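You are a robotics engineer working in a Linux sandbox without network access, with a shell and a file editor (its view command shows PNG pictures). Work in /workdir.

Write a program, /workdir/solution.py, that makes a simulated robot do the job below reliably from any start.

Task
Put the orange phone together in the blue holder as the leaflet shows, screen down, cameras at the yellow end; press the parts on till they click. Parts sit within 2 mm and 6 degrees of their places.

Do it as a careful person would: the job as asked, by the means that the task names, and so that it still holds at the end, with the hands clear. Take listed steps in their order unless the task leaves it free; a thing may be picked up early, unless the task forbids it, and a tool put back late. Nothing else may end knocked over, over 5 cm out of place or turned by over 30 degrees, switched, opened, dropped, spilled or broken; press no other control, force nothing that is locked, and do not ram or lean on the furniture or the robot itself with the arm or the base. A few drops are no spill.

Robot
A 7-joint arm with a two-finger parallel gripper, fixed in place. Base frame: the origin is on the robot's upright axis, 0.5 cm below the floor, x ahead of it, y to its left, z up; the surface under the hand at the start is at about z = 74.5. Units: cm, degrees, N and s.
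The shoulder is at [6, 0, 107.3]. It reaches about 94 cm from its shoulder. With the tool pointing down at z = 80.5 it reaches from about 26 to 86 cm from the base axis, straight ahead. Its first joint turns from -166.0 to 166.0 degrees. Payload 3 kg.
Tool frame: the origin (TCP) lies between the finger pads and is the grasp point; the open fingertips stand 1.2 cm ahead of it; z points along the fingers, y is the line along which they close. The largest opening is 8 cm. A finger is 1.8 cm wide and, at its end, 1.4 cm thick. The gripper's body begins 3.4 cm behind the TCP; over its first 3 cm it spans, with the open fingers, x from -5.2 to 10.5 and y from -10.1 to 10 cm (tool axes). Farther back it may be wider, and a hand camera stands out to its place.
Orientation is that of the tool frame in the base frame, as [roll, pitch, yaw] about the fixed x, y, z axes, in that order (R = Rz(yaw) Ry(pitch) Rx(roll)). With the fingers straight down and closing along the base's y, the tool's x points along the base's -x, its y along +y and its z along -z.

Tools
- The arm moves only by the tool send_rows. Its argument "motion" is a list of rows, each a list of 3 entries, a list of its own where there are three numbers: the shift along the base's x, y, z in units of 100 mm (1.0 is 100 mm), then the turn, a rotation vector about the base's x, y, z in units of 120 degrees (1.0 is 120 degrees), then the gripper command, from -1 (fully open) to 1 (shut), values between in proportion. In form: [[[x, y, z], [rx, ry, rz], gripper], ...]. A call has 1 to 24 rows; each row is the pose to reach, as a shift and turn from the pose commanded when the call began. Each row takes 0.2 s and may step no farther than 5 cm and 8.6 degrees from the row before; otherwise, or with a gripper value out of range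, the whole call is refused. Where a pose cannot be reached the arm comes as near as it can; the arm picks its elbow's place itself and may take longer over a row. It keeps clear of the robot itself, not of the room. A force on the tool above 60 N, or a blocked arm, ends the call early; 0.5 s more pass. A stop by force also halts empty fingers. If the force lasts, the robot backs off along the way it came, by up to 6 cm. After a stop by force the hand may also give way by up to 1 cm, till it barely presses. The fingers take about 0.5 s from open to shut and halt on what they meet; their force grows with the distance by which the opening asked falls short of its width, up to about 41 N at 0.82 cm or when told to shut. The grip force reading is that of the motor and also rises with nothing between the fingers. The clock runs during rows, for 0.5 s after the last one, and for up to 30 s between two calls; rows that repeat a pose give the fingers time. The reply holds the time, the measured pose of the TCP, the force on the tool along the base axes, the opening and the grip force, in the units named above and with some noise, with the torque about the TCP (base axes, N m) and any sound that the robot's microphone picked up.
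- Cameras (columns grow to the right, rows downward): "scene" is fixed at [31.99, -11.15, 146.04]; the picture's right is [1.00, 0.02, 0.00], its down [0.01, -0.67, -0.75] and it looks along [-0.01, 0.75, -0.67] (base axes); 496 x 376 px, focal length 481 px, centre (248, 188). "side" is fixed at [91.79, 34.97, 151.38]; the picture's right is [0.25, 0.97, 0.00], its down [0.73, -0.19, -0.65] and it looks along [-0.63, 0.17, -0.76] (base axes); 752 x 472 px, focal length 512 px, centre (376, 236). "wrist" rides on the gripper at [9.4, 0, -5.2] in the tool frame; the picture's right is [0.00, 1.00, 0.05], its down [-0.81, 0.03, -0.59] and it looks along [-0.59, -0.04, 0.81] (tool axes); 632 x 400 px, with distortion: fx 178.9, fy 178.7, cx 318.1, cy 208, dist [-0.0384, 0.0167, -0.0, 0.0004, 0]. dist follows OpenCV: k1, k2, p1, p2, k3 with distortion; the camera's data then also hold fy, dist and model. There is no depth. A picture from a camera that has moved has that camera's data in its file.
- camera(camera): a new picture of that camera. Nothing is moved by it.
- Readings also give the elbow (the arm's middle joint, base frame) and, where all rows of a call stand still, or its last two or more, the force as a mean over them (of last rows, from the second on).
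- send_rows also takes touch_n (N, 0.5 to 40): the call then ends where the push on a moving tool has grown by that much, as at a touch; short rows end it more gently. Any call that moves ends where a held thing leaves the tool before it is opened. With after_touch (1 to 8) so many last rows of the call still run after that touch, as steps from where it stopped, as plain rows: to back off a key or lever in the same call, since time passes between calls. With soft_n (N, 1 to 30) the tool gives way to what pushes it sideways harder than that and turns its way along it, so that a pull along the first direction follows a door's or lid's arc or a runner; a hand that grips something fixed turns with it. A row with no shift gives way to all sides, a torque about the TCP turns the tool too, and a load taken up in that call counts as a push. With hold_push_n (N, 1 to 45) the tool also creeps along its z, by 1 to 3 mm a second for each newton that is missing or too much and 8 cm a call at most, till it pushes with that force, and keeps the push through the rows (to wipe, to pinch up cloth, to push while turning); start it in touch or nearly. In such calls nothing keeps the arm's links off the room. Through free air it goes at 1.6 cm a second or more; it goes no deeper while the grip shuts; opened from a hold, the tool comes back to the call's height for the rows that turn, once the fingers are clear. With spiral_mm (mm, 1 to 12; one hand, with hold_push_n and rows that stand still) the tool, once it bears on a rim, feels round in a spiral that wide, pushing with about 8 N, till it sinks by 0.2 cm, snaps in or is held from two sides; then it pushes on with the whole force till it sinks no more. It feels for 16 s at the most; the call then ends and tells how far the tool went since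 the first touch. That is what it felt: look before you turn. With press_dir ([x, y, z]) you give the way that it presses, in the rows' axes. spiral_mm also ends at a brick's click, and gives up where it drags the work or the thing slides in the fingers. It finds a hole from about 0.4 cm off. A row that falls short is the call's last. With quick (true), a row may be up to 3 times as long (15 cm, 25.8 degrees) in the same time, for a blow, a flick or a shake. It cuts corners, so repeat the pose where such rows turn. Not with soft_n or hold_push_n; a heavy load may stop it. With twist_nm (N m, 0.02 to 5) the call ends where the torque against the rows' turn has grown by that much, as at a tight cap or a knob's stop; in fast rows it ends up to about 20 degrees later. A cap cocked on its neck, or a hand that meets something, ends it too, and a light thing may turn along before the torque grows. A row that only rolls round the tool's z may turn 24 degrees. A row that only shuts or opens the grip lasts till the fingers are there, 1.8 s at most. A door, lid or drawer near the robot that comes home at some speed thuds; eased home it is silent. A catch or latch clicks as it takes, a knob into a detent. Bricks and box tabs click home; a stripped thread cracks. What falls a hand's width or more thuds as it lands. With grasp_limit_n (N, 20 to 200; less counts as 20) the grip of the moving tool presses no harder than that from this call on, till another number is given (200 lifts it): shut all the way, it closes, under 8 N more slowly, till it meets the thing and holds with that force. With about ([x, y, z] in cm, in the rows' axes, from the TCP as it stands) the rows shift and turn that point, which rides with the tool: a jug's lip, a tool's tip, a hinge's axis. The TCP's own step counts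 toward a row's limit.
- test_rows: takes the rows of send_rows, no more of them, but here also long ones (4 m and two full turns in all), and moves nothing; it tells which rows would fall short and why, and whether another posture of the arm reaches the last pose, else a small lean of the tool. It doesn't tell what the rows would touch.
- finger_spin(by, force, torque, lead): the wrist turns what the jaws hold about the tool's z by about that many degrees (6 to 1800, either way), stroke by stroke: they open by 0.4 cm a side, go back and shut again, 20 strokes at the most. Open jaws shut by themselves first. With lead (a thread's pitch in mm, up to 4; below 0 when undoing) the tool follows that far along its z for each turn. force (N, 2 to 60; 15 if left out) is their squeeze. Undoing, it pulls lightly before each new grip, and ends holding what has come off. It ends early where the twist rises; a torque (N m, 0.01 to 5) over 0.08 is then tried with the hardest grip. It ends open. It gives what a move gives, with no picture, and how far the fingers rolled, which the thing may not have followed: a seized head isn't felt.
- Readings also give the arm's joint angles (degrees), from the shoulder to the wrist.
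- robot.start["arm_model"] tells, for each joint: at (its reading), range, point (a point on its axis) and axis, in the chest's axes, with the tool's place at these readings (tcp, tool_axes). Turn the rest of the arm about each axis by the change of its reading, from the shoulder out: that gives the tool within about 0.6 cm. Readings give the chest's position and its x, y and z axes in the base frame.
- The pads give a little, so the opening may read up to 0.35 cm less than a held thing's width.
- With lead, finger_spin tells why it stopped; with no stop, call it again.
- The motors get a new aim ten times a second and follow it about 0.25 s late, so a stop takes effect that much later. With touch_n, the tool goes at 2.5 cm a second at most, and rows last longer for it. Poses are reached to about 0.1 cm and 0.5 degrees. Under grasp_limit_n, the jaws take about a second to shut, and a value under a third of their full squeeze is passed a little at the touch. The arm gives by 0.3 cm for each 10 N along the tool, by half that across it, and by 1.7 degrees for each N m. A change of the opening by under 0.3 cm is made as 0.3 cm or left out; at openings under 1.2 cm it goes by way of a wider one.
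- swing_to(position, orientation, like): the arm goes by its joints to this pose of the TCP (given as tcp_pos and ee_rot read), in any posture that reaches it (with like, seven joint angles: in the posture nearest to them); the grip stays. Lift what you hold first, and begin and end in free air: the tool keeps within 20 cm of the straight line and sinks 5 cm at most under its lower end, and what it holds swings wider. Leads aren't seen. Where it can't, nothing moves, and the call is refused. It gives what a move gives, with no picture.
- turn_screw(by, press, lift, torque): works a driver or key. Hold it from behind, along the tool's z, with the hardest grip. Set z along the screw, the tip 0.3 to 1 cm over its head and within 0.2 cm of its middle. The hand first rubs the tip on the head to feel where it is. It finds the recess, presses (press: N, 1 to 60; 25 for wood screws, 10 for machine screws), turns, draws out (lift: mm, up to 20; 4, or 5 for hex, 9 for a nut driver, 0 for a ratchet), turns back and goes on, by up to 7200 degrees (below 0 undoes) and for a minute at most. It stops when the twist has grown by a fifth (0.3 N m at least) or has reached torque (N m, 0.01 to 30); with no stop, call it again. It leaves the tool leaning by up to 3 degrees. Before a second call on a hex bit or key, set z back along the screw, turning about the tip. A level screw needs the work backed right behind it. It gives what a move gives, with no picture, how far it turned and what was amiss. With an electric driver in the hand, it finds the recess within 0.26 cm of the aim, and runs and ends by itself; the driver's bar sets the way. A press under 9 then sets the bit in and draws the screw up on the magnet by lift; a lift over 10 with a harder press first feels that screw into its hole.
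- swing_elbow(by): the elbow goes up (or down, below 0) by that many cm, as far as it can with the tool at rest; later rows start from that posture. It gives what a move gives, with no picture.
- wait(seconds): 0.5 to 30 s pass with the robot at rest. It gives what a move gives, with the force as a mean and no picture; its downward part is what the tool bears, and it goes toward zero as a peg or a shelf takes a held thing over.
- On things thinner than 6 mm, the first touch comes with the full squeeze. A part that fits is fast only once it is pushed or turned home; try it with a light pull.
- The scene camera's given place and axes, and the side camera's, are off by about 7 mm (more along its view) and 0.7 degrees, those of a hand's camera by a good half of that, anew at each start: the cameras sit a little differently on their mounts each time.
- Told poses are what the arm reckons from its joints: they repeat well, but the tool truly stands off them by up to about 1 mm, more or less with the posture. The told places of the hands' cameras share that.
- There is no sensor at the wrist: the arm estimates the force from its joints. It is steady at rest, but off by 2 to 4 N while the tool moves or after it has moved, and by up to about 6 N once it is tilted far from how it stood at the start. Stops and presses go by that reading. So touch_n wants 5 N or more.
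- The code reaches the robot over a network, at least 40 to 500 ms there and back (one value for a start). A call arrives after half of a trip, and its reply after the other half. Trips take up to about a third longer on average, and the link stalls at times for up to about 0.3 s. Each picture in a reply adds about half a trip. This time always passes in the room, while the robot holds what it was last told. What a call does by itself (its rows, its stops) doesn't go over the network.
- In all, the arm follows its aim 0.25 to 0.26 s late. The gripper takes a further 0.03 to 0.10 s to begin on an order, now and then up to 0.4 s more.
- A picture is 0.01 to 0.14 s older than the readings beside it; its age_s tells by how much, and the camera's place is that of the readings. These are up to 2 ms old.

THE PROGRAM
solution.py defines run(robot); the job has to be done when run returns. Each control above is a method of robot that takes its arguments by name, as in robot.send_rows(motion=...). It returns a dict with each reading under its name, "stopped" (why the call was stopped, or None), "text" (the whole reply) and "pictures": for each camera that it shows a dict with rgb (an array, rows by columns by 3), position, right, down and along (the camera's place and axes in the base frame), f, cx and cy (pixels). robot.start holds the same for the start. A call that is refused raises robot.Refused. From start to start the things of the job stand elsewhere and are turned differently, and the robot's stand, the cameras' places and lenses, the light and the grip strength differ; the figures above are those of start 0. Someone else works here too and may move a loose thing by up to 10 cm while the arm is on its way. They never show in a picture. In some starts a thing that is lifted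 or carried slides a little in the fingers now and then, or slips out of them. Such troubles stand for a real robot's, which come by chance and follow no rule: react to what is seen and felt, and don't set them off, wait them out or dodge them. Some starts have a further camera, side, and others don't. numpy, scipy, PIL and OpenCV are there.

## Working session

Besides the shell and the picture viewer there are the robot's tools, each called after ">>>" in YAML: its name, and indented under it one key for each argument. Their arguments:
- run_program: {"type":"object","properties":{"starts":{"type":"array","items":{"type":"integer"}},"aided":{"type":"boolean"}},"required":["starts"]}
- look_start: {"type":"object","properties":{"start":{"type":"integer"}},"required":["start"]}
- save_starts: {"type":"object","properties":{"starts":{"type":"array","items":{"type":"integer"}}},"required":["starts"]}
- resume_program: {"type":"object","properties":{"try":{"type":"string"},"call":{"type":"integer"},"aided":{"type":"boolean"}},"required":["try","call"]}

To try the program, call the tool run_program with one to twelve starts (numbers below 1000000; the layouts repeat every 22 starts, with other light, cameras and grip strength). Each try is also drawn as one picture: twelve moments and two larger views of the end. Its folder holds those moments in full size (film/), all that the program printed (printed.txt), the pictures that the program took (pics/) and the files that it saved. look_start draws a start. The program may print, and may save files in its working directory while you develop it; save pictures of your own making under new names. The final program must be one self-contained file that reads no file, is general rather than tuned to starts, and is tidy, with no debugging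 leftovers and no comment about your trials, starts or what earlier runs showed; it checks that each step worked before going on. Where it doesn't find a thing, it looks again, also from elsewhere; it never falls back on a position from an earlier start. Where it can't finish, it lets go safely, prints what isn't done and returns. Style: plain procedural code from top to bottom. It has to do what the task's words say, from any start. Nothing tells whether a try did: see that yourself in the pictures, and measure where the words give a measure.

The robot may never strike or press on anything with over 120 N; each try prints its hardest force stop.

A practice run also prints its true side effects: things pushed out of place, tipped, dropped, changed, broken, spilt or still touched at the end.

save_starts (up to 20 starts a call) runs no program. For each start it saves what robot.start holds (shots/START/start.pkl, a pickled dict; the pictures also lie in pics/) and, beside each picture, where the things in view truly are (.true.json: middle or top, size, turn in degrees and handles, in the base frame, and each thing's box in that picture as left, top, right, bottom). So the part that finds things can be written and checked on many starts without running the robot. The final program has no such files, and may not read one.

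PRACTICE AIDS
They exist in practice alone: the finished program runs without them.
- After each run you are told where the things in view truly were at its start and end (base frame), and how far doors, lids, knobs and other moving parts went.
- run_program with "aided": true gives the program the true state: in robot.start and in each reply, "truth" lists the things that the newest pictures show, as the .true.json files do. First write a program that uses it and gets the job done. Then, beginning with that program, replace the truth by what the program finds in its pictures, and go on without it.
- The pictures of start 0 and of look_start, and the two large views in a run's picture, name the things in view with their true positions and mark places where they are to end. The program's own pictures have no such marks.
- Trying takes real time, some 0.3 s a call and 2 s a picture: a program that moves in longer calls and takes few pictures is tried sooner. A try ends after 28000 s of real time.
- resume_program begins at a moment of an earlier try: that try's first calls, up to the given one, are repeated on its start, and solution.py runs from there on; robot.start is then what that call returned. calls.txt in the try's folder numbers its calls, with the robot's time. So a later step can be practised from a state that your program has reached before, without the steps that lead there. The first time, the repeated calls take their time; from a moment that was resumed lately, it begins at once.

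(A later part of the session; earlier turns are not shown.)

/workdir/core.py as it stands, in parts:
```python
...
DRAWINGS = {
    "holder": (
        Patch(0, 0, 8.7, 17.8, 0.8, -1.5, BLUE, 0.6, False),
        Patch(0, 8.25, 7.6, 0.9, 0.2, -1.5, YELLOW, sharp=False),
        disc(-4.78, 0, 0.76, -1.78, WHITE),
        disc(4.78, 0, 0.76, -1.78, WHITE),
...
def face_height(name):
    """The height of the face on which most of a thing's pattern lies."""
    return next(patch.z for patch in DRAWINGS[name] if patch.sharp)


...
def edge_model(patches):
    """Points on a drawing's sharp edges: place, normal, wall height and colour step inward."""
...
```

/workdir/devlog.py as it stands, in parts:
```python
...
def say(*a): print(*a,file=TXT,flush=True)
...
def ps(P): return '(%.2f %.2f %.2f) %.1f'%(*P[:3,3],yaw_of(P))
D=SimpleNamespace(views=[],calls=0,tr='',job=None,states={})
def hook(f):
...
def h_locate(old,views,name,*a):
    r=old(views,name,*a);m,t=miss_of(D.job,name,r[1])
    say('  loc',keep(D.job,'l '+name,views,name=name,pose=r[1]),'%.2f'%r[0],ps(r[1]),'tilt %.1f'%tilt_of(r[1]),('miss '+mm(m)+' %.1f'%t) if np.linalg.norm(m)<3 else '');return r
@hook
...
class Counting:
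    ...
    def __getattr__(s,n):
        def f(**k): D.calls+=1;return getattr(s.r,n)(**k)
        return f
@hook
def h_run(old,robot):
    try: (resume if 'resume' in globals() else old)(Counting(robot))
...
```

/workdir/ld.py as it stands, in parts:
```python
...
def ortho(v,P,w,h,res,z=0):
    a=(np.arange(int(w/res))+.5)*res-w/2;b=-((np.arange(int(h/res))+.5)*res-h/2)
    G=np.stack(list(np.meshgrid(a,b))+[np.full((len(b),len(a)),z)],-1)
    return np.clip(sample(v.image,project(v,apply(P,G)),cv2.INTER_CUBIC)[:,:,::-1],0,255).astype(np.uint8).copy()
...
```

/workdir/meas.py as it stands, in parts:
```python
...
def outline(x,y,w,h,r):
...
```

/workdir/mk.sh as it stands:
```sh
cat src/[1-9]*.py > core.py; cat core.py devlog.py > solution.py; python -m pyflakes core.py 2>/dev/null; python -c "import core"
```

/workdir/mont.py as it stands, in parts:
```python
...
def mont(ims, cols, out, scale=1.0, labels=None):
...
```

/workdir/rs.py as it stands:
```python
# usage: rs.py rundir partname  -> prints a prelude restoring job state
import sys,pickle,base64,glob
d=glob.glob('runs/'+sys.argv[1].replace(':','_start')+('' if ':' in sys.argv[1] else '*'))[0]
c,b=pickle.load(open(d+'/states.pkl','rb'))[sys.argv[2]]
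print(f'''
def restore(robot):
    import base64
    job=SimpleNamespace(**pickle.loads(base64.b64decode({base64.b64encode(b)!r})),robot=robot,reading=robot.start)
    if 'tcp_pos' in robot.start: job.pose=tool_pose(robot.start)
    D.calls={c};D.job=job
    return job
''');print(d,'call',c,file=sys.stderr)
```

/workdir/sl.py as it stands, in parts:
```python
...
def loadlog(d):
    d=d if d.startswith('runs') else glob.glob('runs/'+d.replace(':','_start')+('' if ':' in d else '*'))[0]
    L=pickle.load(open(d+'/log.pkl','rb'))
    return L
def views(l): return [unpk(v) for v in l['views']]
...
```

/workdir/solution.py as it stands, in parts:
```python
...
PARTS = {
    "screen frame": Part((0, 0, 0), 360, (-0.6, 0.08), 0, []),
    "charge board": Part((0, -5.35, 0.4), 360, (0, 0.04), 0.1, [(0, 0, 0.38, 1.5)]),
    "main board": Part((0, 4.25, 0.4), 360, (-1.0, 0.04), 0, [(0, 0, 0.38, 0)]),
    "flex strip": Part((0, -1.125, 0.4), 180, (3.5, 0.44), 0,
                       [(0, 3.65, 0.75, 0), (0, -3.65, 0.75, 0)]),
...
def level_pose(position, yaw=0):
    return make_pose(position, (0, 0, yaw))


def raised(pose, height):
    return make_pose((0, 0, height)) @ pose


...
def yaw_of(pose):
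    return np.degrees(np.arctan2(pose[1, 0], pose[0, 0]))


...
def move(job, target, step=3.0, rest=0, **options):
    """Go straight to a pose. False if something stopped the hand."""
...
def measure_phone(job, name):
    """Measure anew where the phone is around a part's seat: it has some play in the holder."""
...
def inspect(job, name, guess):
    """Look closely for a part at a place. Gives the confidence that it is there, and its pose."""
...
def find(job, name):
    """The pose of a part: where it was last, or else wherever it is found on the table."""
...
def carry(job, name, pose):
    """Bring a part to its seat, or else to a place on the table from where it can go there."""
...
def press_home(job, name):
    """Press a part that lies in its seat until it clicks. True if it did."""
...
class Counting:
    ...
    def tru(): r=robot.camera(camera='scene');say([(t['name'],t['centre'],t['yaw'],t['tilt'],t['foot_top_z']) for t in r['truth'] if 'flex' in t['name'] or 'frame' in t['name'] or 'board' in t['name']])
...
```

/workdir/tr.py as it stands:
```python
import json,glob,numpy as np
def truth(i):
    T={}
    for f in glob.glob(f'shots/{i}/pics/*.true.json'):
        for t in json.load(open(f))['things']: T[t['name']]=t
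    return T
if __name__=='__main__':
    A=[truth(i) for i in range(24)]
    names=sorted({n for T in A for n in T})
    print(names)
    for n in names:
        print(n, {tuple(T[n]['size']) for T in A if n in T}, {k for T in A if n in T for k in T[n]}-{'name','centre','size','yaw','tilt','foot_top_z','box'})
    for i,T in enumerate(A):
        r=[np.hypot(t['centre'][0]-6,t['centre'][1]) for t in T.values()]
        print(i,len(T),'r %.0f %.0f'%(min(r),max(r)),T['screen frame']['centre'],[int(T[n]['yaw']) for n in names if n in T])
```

>>> resume_program:
  try: "010_start23"
  call: 188
  aided: true

```text
start 23: the program ran to its end; ended at 247 s after 18 calls; force stops 1, the hardest at 60 N; side effects: none; picture: runs/019_start23/film.png
truly, at the start (base frame, cm): screen frame middle [64.8, 5.9, 75.2], turned -82.0 degrees; orange flex strip middle [51.4, 39.6, 75.1], turned 99.0 degrees; green main board middle [47.6, 32.5, 75.0], turned -108.0 degrees; blue charge board middle [57.1, 34.7, 75.1], turned 101.0 degrees; black earpiece middle [44.8, 43.7, 75.0], turned 99.0 degrees; silver memory module middle [43.9, 48.9, 75.0], turned 99.0 degrees; copper heat spreader middle [43.1, 53.9, 74.9], turned -81.0 degrees; large black camera middle [54.8, 56.2, 75.1], turned 111.0 degrees; small gold camera middle [49.7, 49.9, 75.1], turned 99.0 degrees; round vibration motor middle [48.8, 55.1, 75.0], turned 99.0 degrees; white loudspeaker middle [56.4, 45.6, 75.0], turned 99.0 degrees; yellow-edged battery middle [62.0, -6.1, 75.1], turned 98.0 degrees; charging coil middle [71.3, -5.4, 75.0], turned -71.0 degrees; orange back shell middle [67.3, -15.5, 75.2], turned -79.0 degrees; lens cover middle [55.5, 51.4, 75.0], turned 116.0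 degrees; round fingerprint reader middle [50.7, 44.7, 75.0], turned -75.0 degrees
truly, at the end (base frame, cm): screen frame middle [65.3, 21.8, 75.8], turned -89.0 degrees; orange flex strip middle [64.2, 21.8, 76.2], turned 91.0 degrees; green main board middle [69.6, 21.9, 76.1], turned -89.0 degrees; blue charge board middle [59.9, 21.7, 76.1], turned -89.0 degrees; black earpiece middle [44.8, 43.7, 75.0], turned 99.0 degrees; silver memory module middle [43.9, 48.9, 75.0], turned 99.0 degrees; copper heat spreader middle [43.1, 53.9, 74.9], turned -81.0 degrees; large black camera middle [54.8, 56.2, 75.1], turned 111.0 degrees; small gold camera middle [49.7, 49.9, 75.1], turned 99.0 degrees; round vibration motor middle [48.8, 55.1, 75.0], turned 99.0 degrees; white loudspeaker middle [56.4, 45.6, 75.0], turned 99.0 degrees; yellow-edged battery middle [62.0, -6.1, 75.1], turned 98.0 degrees; charging coil middle [71.3, -5.4, 75.0], turned -71.0 degrees; orange back shell middle [67.3, -15.5, 75.2], turned -79.0 degrees; lens cover middle [55.5, 51.4, 75.0], turned 116.0 degrees; round fingerprint reader middle [50.7, 44.7, 75.0], turned -75.0 degrees
```

```bash
cd /workdir && cat runs/019*/log.txt
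```

```text
[('screen frame', [65.3, 21.8, 75.8], -89.0, 0, [75.4, 76.3]), ('orange flex strip', [64.1, 21.7, 76.4], 91.0, 0, [76.0, 76.8]), ('green main board', [69.6, 21.9, 76.1], -89.0, 0, [75.9, 76.3]), ('blue charge board', [59.9, 21.7, 76.1], -89.0, 0, [75.8, 76.4])]
  take 300 off -0.1 0.0 -0.1 open 5.38/5.46 lean 0 wrist -18
pull  -0/-0:2.6 1/1:4.4 1/1:6.7 0/1:7.9
[('screen frame', [65.3, 21.8, 75.8], -89.0, 0, [75.4, 76.3]), ('orange flex strip', [64.2, 21.8, 76.7], 90.0, 7, [75.8, 77.5]), ('green main board', [69.6, 21.8, 76.9], -89.0, 0, [76.7, 77.1]), ('blue charge board', [59.9, 21.7, 76.1], -89.0, 0, [75.8, 76.4])]
  letgo 306 -0.3 -0.5 0.4 [-0.7, -0.7, -1.1]
cpu 0.339406659
```

```bash
cd /workdir && python - <<'E'
s=open('devlog.py').read()
s=s.replace("def f(**k): D.calls+=1;return getattr(s.r,n)(**k)","""def f(**k):
            D.calls+=1;r=getattr(s.r,n)(**k)
            if n=='camera': D.truth={t['name']:t for t in r.get('truth') or []}
            return r""")
s=s.replace("D=SimpleNamespace(views=[],","""def tru(name):
    t=[t for n,t in D.truth.items() if all(w in n for w in name.split())]
    return ' T%s %.0f/%.0f z%s'%(t[0]['centre'][:2],t[0]['yaw'],t[0]['tilt'],t[0]['foot_top_z']) if t else ''
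D=SimpleNamespace(truth={},views=[],""")
s=s.replace("if np.linalg.norm(m)<3 else '');return r","if np.linalg.norm(m)<3 else '',tru(name));return r")
open('devlog.py','w').write(s)
E
sh mk.sh && python rs.py 012 'flex strip' >> solution.py && cat >> solution.py <<'E'
def resume(robot):
    job=restore(robot);job.scale=.941;job.mounted.append('flex strip')
    for name in list(PARTS)[4:]:
        say('==',name,'call',D.calls+116,'t',job.reading['t']);D.states[name]=(D.calls+116,pickle.dumps({k:v for k,v in vars(job).items() if k not in('robot','reading')}))
        try:
            measure_phone(job,name);pose=find(job,name);job.clicks=0
            carry(job,name,level_pose(pose[:3,3],yaw_of(pose)))
            inspect(job,name,job.places[name]);press_home(job,name);inspect(job,name,job.places[name])
        except Trouble as t: say('trouble',t)
        job.mounted.append(name)
    move(job,raised(job.pose,8))
E
```

```text
runs/012_start4 call 290
```

>>> resume_program:
  try: "012_start4"
  call: 406
  aided: true

```text
start 4: the program ran to its end; ended at 1305 s after 761 calls; force stops 0; side effects: none; picture: runs/020_start4/film.png
truly, at the start (base frame, cm): screen frame middle [58.6, -2.4, 75.9], turned 82.0 degrees; orange flex strip middle [59.4, 31.1, 75.9], turned -105.0 degrees; green main board middle [53.7, 26.1, 75.7], turned 91.0 degrees; blue charge board middle [63.2, 24.5, 75.8], turned 82.0 degrees; black earpiece middle [54.8, 37.9, 75.8], turned 80.0 degrees; silver memory module middle [68.7, 47.2, 75.7], turned -97.0 degrees; copper heat spreader middle [57.0, 49.4, 75.7], turned 66.0 degrees; large black camera middle [60.4, 37.1, 75.8], turned 65.0 degrees; small gold camera middle [61.7, 42.4, 75.8], turned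 80.0 degrees; round vibration motor middle [62.9, 48.3, 75.8], turned 91.0 degrees; white loudspeaker middle [66.7, 36.0, 75.8], turned 99.0 degrees; yellow-edged battery middle [53.5, -11.4, 75.8], turned 60.0 degrees; charging coil middle [61.9, -12.1, 75.8], turned 87.0 degrees; orange back shell middle [54.5, -20.6, 75.9], turned 81.0 degrees; lens cover middle [67.4, 41.2, 75.8], turned 98.0 degrees; round fingerprint reader middle [55.8, 43.5, 75.7], turned -100.0 degrees
truly, at the end (base frame, cm): screen frame middle [67.0, 11.8, 76.5], turned -91.0 degrees; green main board middle [71.1, 11.7, 76.7], turned -91.0 degrees; blue charge board middle [62.0, 11.9, 76.8], turned -91.0 degrees; copper heat spreader middle [70.6, 12.8, 76.9], turned 89.0 degrees; yellow-edged battery middle [58.6, -2.0, 75.8], turned -2.0 degrees; charging coil middle [65.9, 11.9, 76.7], turned 89.0 degrees; orange back shell middle [67.0, 11.8, 76.9], turned -91.0 degrees; lens cover middle [72.2, 12.6, 77.6], turned 89.0 degrees; round fingerprint reader middle [69.4, 11.7, 77.6], turned -150.0 degrees; leaflet middle [94.1, 20.1, 87.0], turned -88.0 degrees; module rest middle [60.6, 36.4, 74.8], turned 80.0 degrees; housing parts rest middle [57.2, -11.7, 75.2], turned 82.0 degrees
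```

```bash
cd /workdir && cat runs/020*/log.txt
```

```text
== earpiece call 406 t 520.5
  phone 0 -0.3 0.3 0.04
  loc 1 0.92 (54.82 37.88 75.60) 79.5 tilt 0.2   T[54.8, 37.9] 80/0 z[75.6, 76.0]
  take 313 off -0.5 -0.8 -0.1 open 1.29/1.41 lean 0 wrist -48
  hand 2  | 0.96 0.0 1.2 0.0 [ 0.2  0.  -0.2] | 0.96 0.0 0.4 0.0 [ 0.4  0.  -0.1] 1.29
  letgo 335 0.0 0.5 0.4 [0.1, 0.1, 5.9]
  loc 3 0.80 (72.27 10.08 76.87) 89.4 tilt 0.1 miss 0.2 0.5 0.6 0.2  T[72.2, 10.1] 89/0 z[76.9, 77.3]
    ! 352 ['heard: snap'] (72.22 10.09 78.41) 179.4
  push 353 lean 0 1.1 |  9/-2:0.9 13/-3:0.8 14/-1:-0.3 3/-2:-0.0 | xy 0.1 -0.0
  loc 4 0.86 (72.26 10.09 76.83) 89.2 tilt 0.6 miss 0.0 0.4 0.1 -0.1  T[72.2, 10.1] 89/0 z[76.7, 77.2]
== memory module call 475 t 591.0
  phone 5 -0.1 0.3 -0.14
  loc 6 0.74 (68.74 47.22 75.60) 83.3 tilt 0.3   T[68.7, 47.2] -97/0 z[75.6, 75.9]
  take 378 off -0.0 0.1 0.0 open 1.38/1.51 lean 0 wrist -44
  hand 7  | 0.91 0.0 -0.3 -0.0 [-0.  -0.   0.1] | 1.00 -0.0 0.1 0.0 [ 0.2 -0.   0. ] 1.38
  letgo 400 -0.2 1.1 0.5 [-4.2, 1.1, 5.4]
  loc 8 0.80 (70.70 10.34 76.88) 88.8 tilt 0.2 miss 0.2 0.6 0.7 -0.3  T[70.6, 10.4] -91/0 z[76.9, 77.2]
    ! 424 ['heard: snap'] (70.77 10.37 78.32) 179.0
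  push 425 lean 0 1.1 |  10/-1:1.0 14/-1:0.9 19/-0:0.7 22/-1:0.7 27/-0:0.3 30/0:0.3 34/-1:0.2 39/-2:0.0 40/1:-0.7 4/0:-0.2 | xy -0.1 0.4
  loc 9 0.81 (70.61 10.33 76.80) 88.5 tilt 0.2 miss 0.3 -0.2 -0.1 -0.6  T[70.6, 10.3] -91/0 z[76.7, 77.1]
== heat spreader call 546 t 663.5
  phone 10 0.7 -0.9 0.38
  loc 11 0.78 (57.08 49.41 75.62) 68.9 tilt 0.4   T[57.0, 49.4] 66/0 z[75.6, 75.9]
  take 453 off -0.3 -0.3 -0.4 open 2.14/2.26 lean 0 wrist -65
  hand 12  | 0.73 0.0 0.8 0.0 [ 0.1  0.1 -0.5] | 1.00 0.0 1.1 0.0 [-0.2  0.1 -0.6] 2.14
  letgo 471 0.2 -0.0 2.9 [-0.7, 1.9, 1.4]
  loc 13 0.79 (70.69 12.77 77.09) 89.7 tilt 0.2 miss -0.8 1.2 2.8 0.2  T[70.6, 12.7] 89/0 z[76.9, 77.2]
    ! 485 ['heard: snap'] (70.66 12.73 78.33) 179.6
  push 489 lean 0 0.4 |  10/-2:0.2 11/-0:0.2 16/-1:0.1 4/-2:0.3 | xy -0.4 0.2
  loc 14 0.77 (70.80 12.69 76.83) 88.1 tilt 0.5 miss -0.1 2.3 0.2 -1.4  T[70.7, 12.7] 89/0 z[76.7, 77.0]
== large camera call 610 t 729.1
  phone 15 -0.7 0.9 0.08
  loc 16 0.85 (60.50 37.17 75.60) 66.6 tilt 0.2   T[60.4, 37.1] 65/0 z[75.6, 76.1]
  take 517 off -0.1 -0.4 0.7 open 1.10/1.22 lean 0 wrist 32
  hand 17  | 0.57 0.0 -0.4 0.0 [ 1.8  0.  -0.1] | 0.51 -0.0 -0.6 0.0 [ 1.9  0.  -0.1] 1.1
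    ! 534 ['heard: snap'] (72.37 13.32 78.20) 179.6
  letgo 534 0.1 -0.2 0.3 [-1.9, -0.7, 2.0]
  loc 18 0.67 (72.32 13.23 76.95) -1.1 tilt 0.6 miss 0.9 0.2 1.4 -0.6  T[72.3, 13.3] -1/0 z[76.7, 77.3]
  push 549 lean 0 0.1 |  9/-1:0.0 12/0:-0.1 17/0:-0.2 5/-2:0.1 | xy -0.5 0.4
  loc 19 0.68 (72.28 13.24 76.91) -0.5 tilt 0.4 miss 0.9 -0.1 1.0 -0.1  T[72.3, 13.3] -1/0 z[76.7, 77.3]
== small camera call 670 t 789.2
  phone 20 -0.2 0.2 -0.36
  loc 21 0.80 (61.74 42.43 75.69) 79.7 tilt 0.1   T[61.7, 42.4] 80/0 z[75.6, 76.1]
  take 577 off -0.3 -0.4 -0.2 open 0.90/1.04 lean 0 wrist 42
  hand 22  | 0.52 0.0 -1.6 -0.0 [ 0.3  0.  -0.1] | 0.59 -0.0 -1.2 -0.0 [ 0.9  0.  -0.1] 0.9
  letgo 593 -0.1 0.0 3.9 [-0.5, 1.1, -0.7]
  loc 23 0.71 (72.22 11.73 77.00) -1.9 tilt 0.1 miss 1.1 -0.8 1.9 -1.1  T[72.2, 11.8] 0/0 z[76.9, 77.4]
    ! 607 ['heard: snap'] (72.31 11.48 78.57) 179.2
  push 611 lean 0 -0.1 |  8/-0:-0.2 11/0:-0.2 16/-2:-0.4 4/-1:-0.1 | xy -0.4 -0.0
  loc 24 0.73 (72.25 11.81 76.83) 0.2 tilt 0.1 miss 0.3 -0.5 0.2 1.0  T[72.2, 11.8] 0/0 z[76.7, 77.3]
== loudspeaker call 732 t 851.1
  phone 25 0.3 -0.6 0.15
  loc 26 0.91 (66.74 36.03 75.56) 98.9 tilt 0.3   T[66.7, 36.0] 99/0 z[75.6, 76.0]
  take 639 off -0.0 0.3 0.3 open 1.38/1.51 lean 0 wrist -22
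  hand 27  | 0.71 0.1 -0.2 -0.0 [-0.7  0.   0.2] | 0.82 0.1 -0.6 -0.0 [-0.3  0.1 -0. ] 1.38
  letgo 657 -0.1 -0.0 1.3 [1.2, 4.3, 0.5]
  loc 28 0.85 (61.82 10.31 76.95) 88.4 tilt 0.1 miss 0.2 0.4 1.4 -1.0  T[61.8, 10.3] 89/0 z[76.9, 77.3]
    ! 679 ['heard: snap'] (61.45 10.12 78.40) 179.7
  push 680 lean 0 1.1 |  7/1:0.9 11/-0:0.8 15/-0:0.7 21/-1:0.7 24/1:0.5 28/-1:0.4 34/-1:0.3 38/0:0.1 42/-2:-1.0 0/-1:0.8 | xy 0.3 -0.5
  loc 29 0.80 (61.75 10.29 76.86) 88.5 tilt 0.2 miss 0.4 -0.3 0.5 -0.9  T[61.7, 10.3] 89/0 z[76.7, 77.2]
== vibration motor call 801 t 920.0
  phone 30 0.3 -0.1 -0.22
  loc 31 0.90 (62.96 48.40 75.55) 1.3 tilt 0.3   T[62.9, 48.4] 91/0 z[75.6, 76.0]
  take 708 off -0.2 -1.0 0.0 open 0.90/1.13 lean 0 wrist 6
  hand 32  | 0.60 0.0 1.8 0.0 [ 0.1 -0.  -0. ] | 0.60 0.0 1.7 0.0 [-0.1  0.   0. ] 0.9
  letgo 729 0.2 0.0 1.9 [-0.8, 1.5, 0.1]
  loc 33 0.98 (61.85 13.25 76.85) 5.6 tilt 0.1 miss -0.2 0.3 0.4 0.4  T[61.8, 13.2] 43/0 z[76.9, 77.3]
    ! 745 ['heard: snap'] (61.48 13.46 78.39) 179.3
  push 746 lean 0 0.9 |  10/2:0.7 13/1:-0.4 5/2:-0.2 | xy -0.4 0.4
  loc 34 0.97 (61.83 13.25 76.76) 6.1 tilt 0.1 miss -0.2 0.1 -0.6 -0.0  T[61.8, 13.2] 44/0 z[76.7, 77.2]
== battery call 867 t 987.0
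  phone 35 -0.3 0.3 0.19
  loc 36 0.79 (53.40 -11.41 75.46) 59.6 tilt 0.7   T[53.5, -11.4] 60/0 z[75.6, 76.1]
  take 774 off -0.0 -0.3 -0.5 open 4.78/4.89 lean 0 wrist 163
    ! 776 ['stopped in row 10: the held thing left the tool; the command'] (59.56 -0.13 80.10) -103.7
trouble the hand was stopped on its way, or lost what it held
== charging coil call 892 t 1018.4
  phone 37 0.1 -0.1 0.03
  loc 38 0.86 (61.91 -12.06 75.63) 87.4 tilt 0.3   T[61.9, -12.1] 87/0 z[75.6, 76.0]
  take 799 off 0.1 0.6 -0.2 open 5.13/5.23 lean 0 wrist 10
  hand 39  | 0.89 0.2 0.7 -0.0 [ 0.1  0.5 -0.8] | 0.89 0.1 0.2 -0.1 [-0.   0.4 -0.9] 5.13
  letgo 819 -0.2 -0.1 -3.0 [-0.9, 1.5, 2.2]
  loc 40 0.82 (66.05 11.75 76.51) 89.2 tilt 0.3 miss -0.0 -0.2 -3.6 -0.1  T[66.0, 11.7] 89/0 z[76.5, 76.9]
  push 845 lean 0 -1.5 |  4/-1:-3.1 8/1:-3.2 12/-1:-3.3 17/-1:-3.4 20/-0:-3.5 24/2:-3.6 30/-1:-3.7 33/-0:-3.7 38/0:-3.8 42/1:-3.8 48/-1:-3.9 -0/1:-2.7 | xy -0.4 -0.5
  loc 41 0.80 (65.96 11.83 76.57) 89.0 tilt 0.6 miss -0.9 -1.1 -3.0 -0.4  T[66.0, 11.8] 89/0 z[76.5, 76.9]
== back shell call 966 t 1094.3
  phone 42 -0.3 0.1 -0.22
  loc 43 0.75 (54.49 -20.70 75.34) 80.9 tilt 1.0   T[54.5, -20.6] 81/0 z[75.4, 76.4]
  take 871 off -0.2 0.0 0.8 open 5.57/5.65 lean 0 wrist 194
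  hand 44  | 0.94 0.0 -0.3 -0.1 [ 1.5 -0.   0.1] | 0.92 0.1 -0.6 -0.1 [1.2 0.1 0.2] 5.57
  letgo 888 -0.3 0.2 0.7 [-0.2, 0.8, 4.3]
  loc 45 0.74 (67.07 11.78 76.50) 88.8 tilt 0.5 miss -0.3 -0.4 0.1 179.6  T[67.1, 11.8] -91/0 z[76.5, 77.6]
    ! 911 ['heard: snap'] (67.08 11.79 78.69) 179.3
  push 912 lean 0 0.8 |  6/-1:0.7 9/-1:0.6 12/-1:0.5 18/-1:0.3 21/-0:0.3 27/-2:0.3 30/-1:0.3 34/0:0.2 38/0:-0.8 1/-0:0.6 | xy -0.3 -0.3
  loc 46 0.72 (66.95 11.78 76.38) -91.1 tilt 1.1 miss -0.2 -1.6 -1.1 -0.2  T[67.0, 11.8] -91/0 z[76.4, 77.5]
== fingerprint reader call 1033 t 1167.1
  phone 47 -0.1 -1.1 -0.33
  loc 48 0.92 (55.84 43.52 75.57) 2.6 tilt 0.2   T[55.8, 43.5] -100/0 z[75.6, 75.9]
  take 940 off 0.5 -0.5 -0.1 open 1.15/1.32 lean 0 wrist 6
  hand 49  | 1.00 0.0 0.8 0.0 [-0.2  0.  -0. ] | 0.85 0.0 1.4 0.0 [-1.2 -0.   0. ] 1.15
  letgo 957 0.1 0.8 0.5 [0.7, 2.8, 2.8]
  loc 50 0.96 (69.47 11.69 77.55) 3.8 tilt 0.2 miss 0.2 0.7 1.2 -0.0  T[69.4, 11.7] -150/0 z[77.5, 77.9]
    ! 977 ['heard: snap'] (69.39 11.81 79.00) 178.8
  push 978 lean 0 1.6 |  5/1:1.3 8/-0:1.2 12/1:1.0 16/2:0.9 17/2:-0.1 -0/-0:1.0 | xy -1.0 -0.1
  loc 51 0.96 (69.46 11.73 77.44) 4.6 tilt 0.1 miss -0.2 0.6 0.1 -0.2  T[69.4, 11.7] -150/0 z[77.4, 77.8]
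== lens cover call 1099 t 1235.0
  phone 52 -0.3 0.5 -0.18
  loc 53 0.91 (67.50 41.25 75.55) 98.0 tilt 0.3   T[67.4, 41.2] 98/0 z[75.6, 75.9]
  take 1005 off 0.1 -0.7 -0.1 open 3.17/3.29 lean 0 wrist -26
  hand 54  | 0.81 0.0 0.9 0.0 [ 1.2  0.1 -0.1] | 0.79 0.1 0.6 0.0 [1.3 0.1 0.1] 3.17
  letgo 1025 -0.2 0.1 0.2 [0.8, 0.9, 3.7]
  loc 55 0.78 (72.30 12.55 77.51) 89.3 tilt 0.2 miss 0.5 0.4 0.8 0.6  T[72.2, 12.6] 89/0 z[77.5, 77.9]
    ! 1044 ['heard: snap'] (72.31 12.58 79.04) 178.6
  push 1045 lean 0 1.6 |  6/0:1.3 10/1:1.2 13/1:1.1 14/3:0.1 1/1:0.9 | xy 0.2 0.5
  loc 56 0.89 (72.26 12.58 77.41) 89.1 tilt 0.3 miss 0.2 -0.0 -0.2 0.4  T[72.2, 12.6] 89/0 z[77.4, 77.8]
cpu 12.786006423
```

View /workdir/runs/020_start4/film.png

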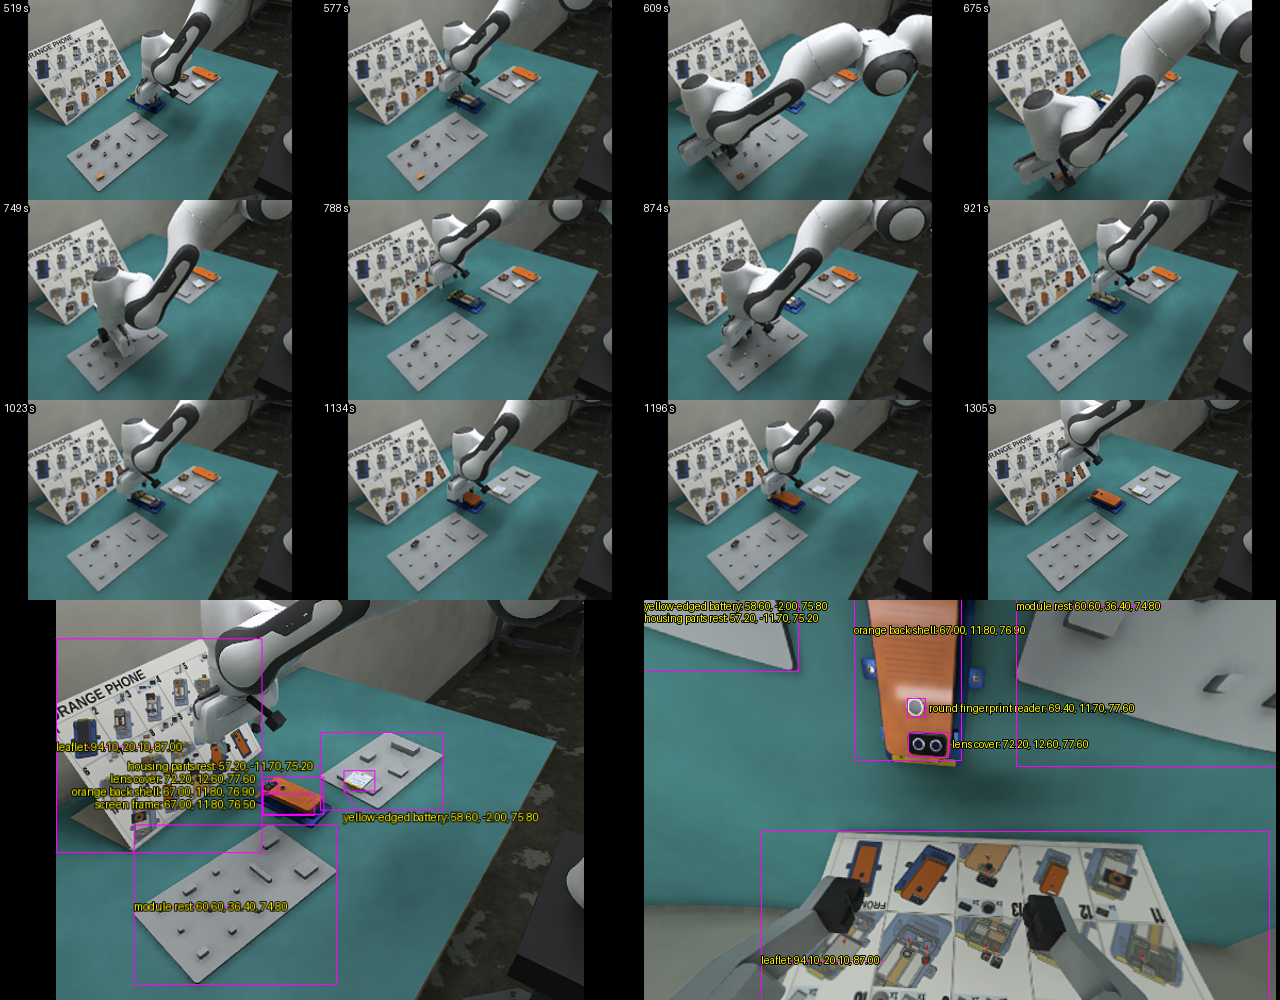

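```bash
cd /workdir && for d in runs/008_*; do echo $d $(stat -c '%y' $d/solution.py | cut -c12-19) $(stat -c '%y' $d/pics/000_wrist.png | cut -c12-19) $(stat -c '%y' $d/film.png | cut -c12-19) $(tail -1 $d/calls.txt); done; python sl.py 020 43,45,46,36,14,18
```

```text
runs/008_start10 12:38:33 00:00:00 00:00:00 44 64.6 s camera
runs/008_start12 12:38:36 00:00:00 00:00:00 46 61.7 s camera
runs/008_start15 12:38:49 00:00:00 00:00:00 48 79.0 s camera
runs/008_start19 12:38:44 00:00:00 00:00:00 46 63.2 s camera
runs/008_start2 12:38:46 00:00:00 00:00:00 45 63.3 s camera
runs/008_start20 12:38:32 00:00:00 00:00:00 50 65.8 s camera
runs/008_start21 12:38:49 00:00:00 00:00:00 48 66.7 s camera
runs/008_start6 12:38:32 00:00:00 00:00:00 44 69.2 s camera
```

View /workdir/v/a.png

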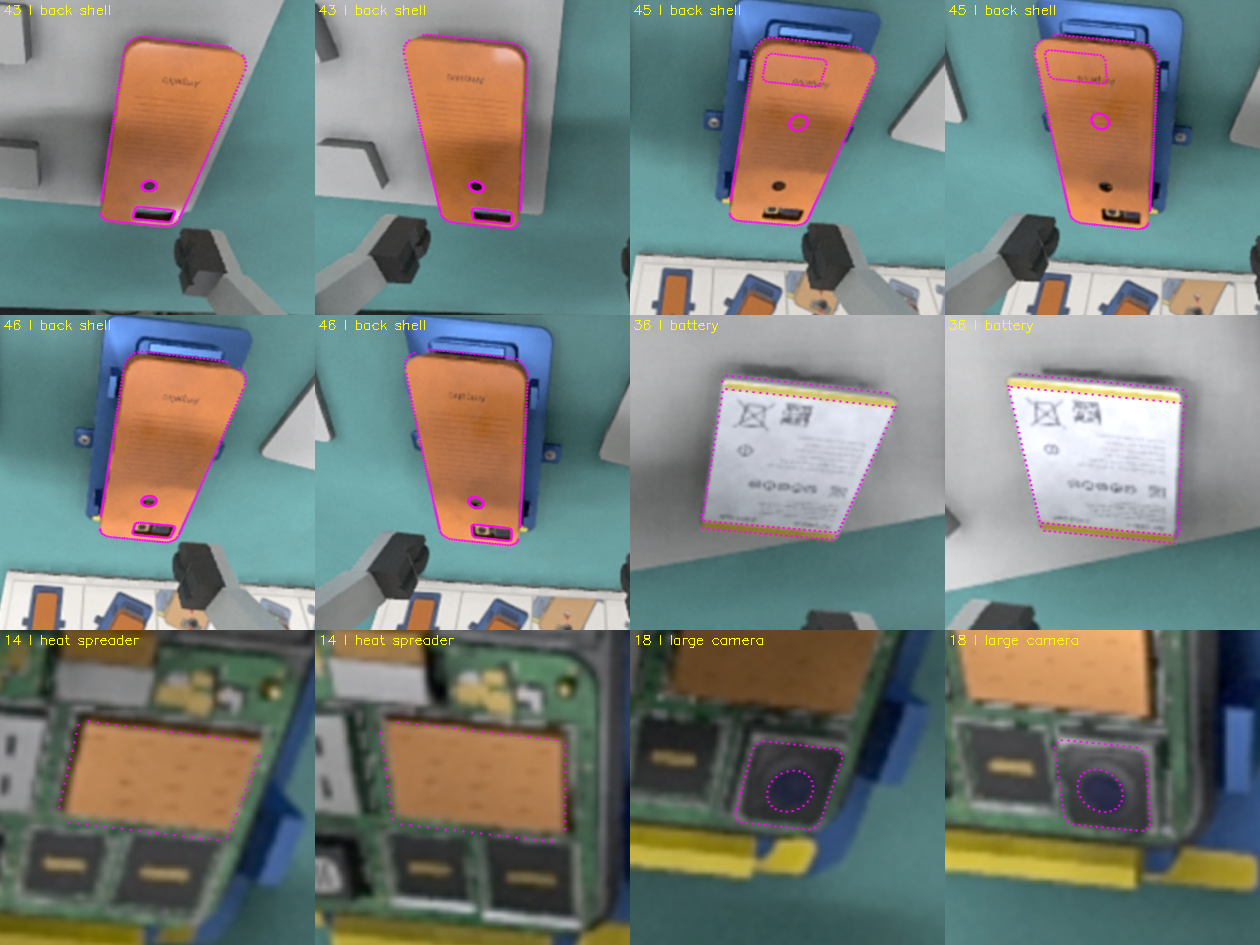

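```bash
cd /workdir && cat meas.py | head -40; python - <<'E'
from sl import *
L=loadlog('012');l=L[28];V=views(l);P=l['pose'];s=.941
ims=[]
for v in V[:6]:
    im=ortho(v,P,7.2,15,.02,.4*s)
    pts=edge_model(DRAWINGS['screen frame'])[0]*s
    pts=np.concatenate([pts,outline(DRAWINGS['screen frame'][0],.2)[0]*s])
    for p in pts: cv2.circle(im,(int((p[0]+3.6)/.02),int((7.5-p[1])/.02)),1,(255,0,255),-1)
    ims.append(im)
mont(ims[:4],4,'v/a.png',1,None)
E
```

```text
# dev tool: free fit of single shapes (x,y,w,h,r,z) to several calibrated views
from ba import *
from tr import truth
def outline(x,y,w,h,r):
    P=[];N=[];sp=np.clip((w+h)/30,0.05,0.2)
    for k in range(4):
        n=np.array([np.cos(k*np.pi/2),np.sin(k*np.pi/2)]);t=np.array([-n[1],n[0]]);a,b=((w/2,h/2) if k%2==0 else (h/2,w/2))
        m=int(2*(b-r)/sp)
        for s in (np.arange(m)-(m-1)/2)*sp: P.append(n*a+t*s);N.append(n)
        m=int(1.57*r/sp+.5)
        for q in (np.arange(m)+.5)/max(m,1)*np.pi/2:
            d=n*np.cos(q)+t*np.sin(q);P.append(n*(a-r)+t*(b-r)+r*d);N.append(d)
    return np.array(P)+[x,y],np.array(N)
def sdf(p,x,y,w,h,r):
    q=abs(p-[x,y])-[w/2-r,h/2-r];return np.linalg.norm(np.maximum(q,0),axis=1)+np.minimum(q.max(1),0)-r
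def fitshape(C,O,yaw,s,far=False,near=False,freeyaw=False,sign=0,rng=(3,2,1.5,1.5)):
    s=np.array(list(s)+[0],float);rnd=abs(s[2]-2*s[4])<1e-6 and s[2]==s[3];s0=s.copy()
    def full(v):
        v=v.copy()
        if rnd: v[3]=v[2];v[4]=v[2]/2
        return v
    for L in rng:
        obs=[];R=Ro.from_euler('z',yaw+s[6],degrees=True).as_matrix()
        for c in C:
            P,N=outline(*s[:5]);P=np.c_[P,np.full(len(P),s[5])]@R.T+O;N=np.c_[N,0*N[:,0]]@R.T;Tn=np.cross([0,0,1],N)
            uv=proj(c,P);t=proj(c,P+.01*Tn)-uv;t/=np.linalg.norm(t,axis=1,keepdims=True)+1e-9;n=t[:,::-1]*[1,-1];n*=np.sign((n*(proj(c,P+.01*N)-uv)).sum(1))[:,None]
            ok=(uv[:,0]>6)&(uv[:,0]<626)&(uv[:,1]>6)&(uv[:,1]<268)
            f=((c['position']-P)*N).sum(1)
            if far: ok&=f<0
            if near: ok&=f>3
            if ok.sum()<2: continue
            uv,n,t=uv[ok],n[ok],t[ok];o=np.arange(-L-.75,L+.76,.25);im=cv2.GaussianBlur(c['rgb'].astype(np.float32),(0,0),.6)
            pr=sum(cv2.remap(im,*np.moveaxis((uv[:,None]+k*t[:,None]+o[None,:,None]*n[:,None]).astype(np.float32),2,0),cv2.INTER_CUBIC) for k in (-1,0,1))
            d=pr[:,4:]-pr[:,:-4];g=np.linalg.norm(d,axis=2)
            if sign: g=g*(d.sum(2)*sign<0)
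            j=g[:,1:-1].argmax(1)+1;i=np.arange(len(j));a,b,e=g[i,j-1],g[i,j],g[i,j+1];ok=(b>a)&(b>e)&(b>12)
            off=o[j+2]+.125*(a-e)/(a-2*b+e-1e-9)
            if ok.sum(): obs.append((c,ray(c,(uv+n*off[:,None])[ok])))
        def res(v):
            v=full(v);R=Ro.from_euler('z',yaw+v[6],degrees=True).as_matrix()
```

View /workdir/v/a.png

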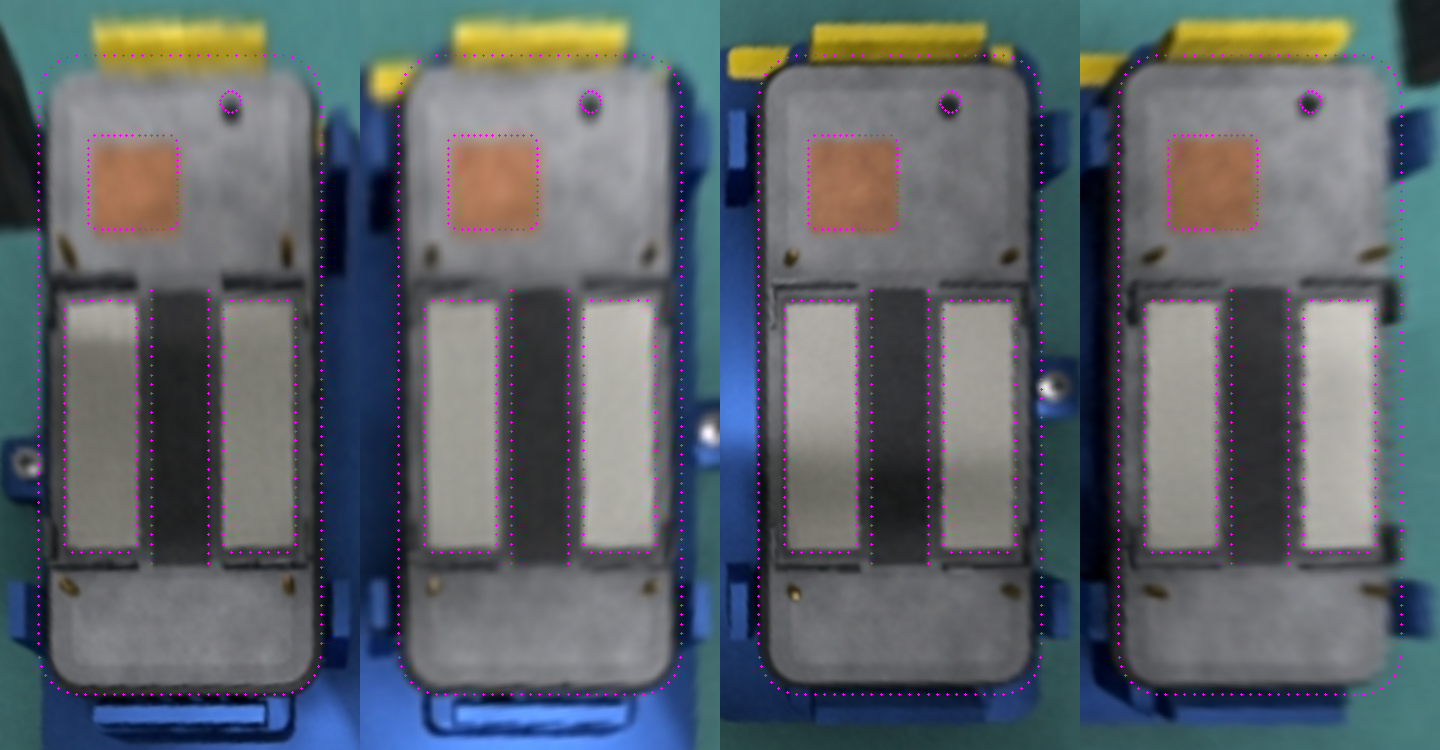

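```bash
cd /workdir && cat > so.py <<'E'
import sys
from sl import *
ims=[];lab=[]
size=int(sys.argv[1])
for a in sys.argv[2:]:
    if re.match(r'0\d\d(:\d+)?$',a): L=loadlog(a);continue
    for i in map(int,a.split(',')):
        l=L[i];n=l['name'];s=l['scale'];P=l['pose'];R=max(DRAWINGS[n][0].width,DRAWINGS[n][0].length,7.8*(n=='flex strip'))*.58;res=2*R*s/size
        im=np.mean([ortho(v,P,2*R*s+1e-6,2*R*s+1e-6,res,face_height(n)*s) for v in views(l)],0).astype(np.uint8)
        for q in DRAWINGS[n]:
            for p in outline(q,R/25)[0]: cv2.circle(im,(int((p[0]+R)*s/res),int((R-p[1])*s/res)),0,(255,0,255),-1)
        ims.append(im);lab.append('%d %s R%.2f'%(i,n,R))
mont(ims,1260//size,'v/a.png',1,lab)
E
python so.py 420 020 36,38,43,16,53,11
```

```text
(no output)
```

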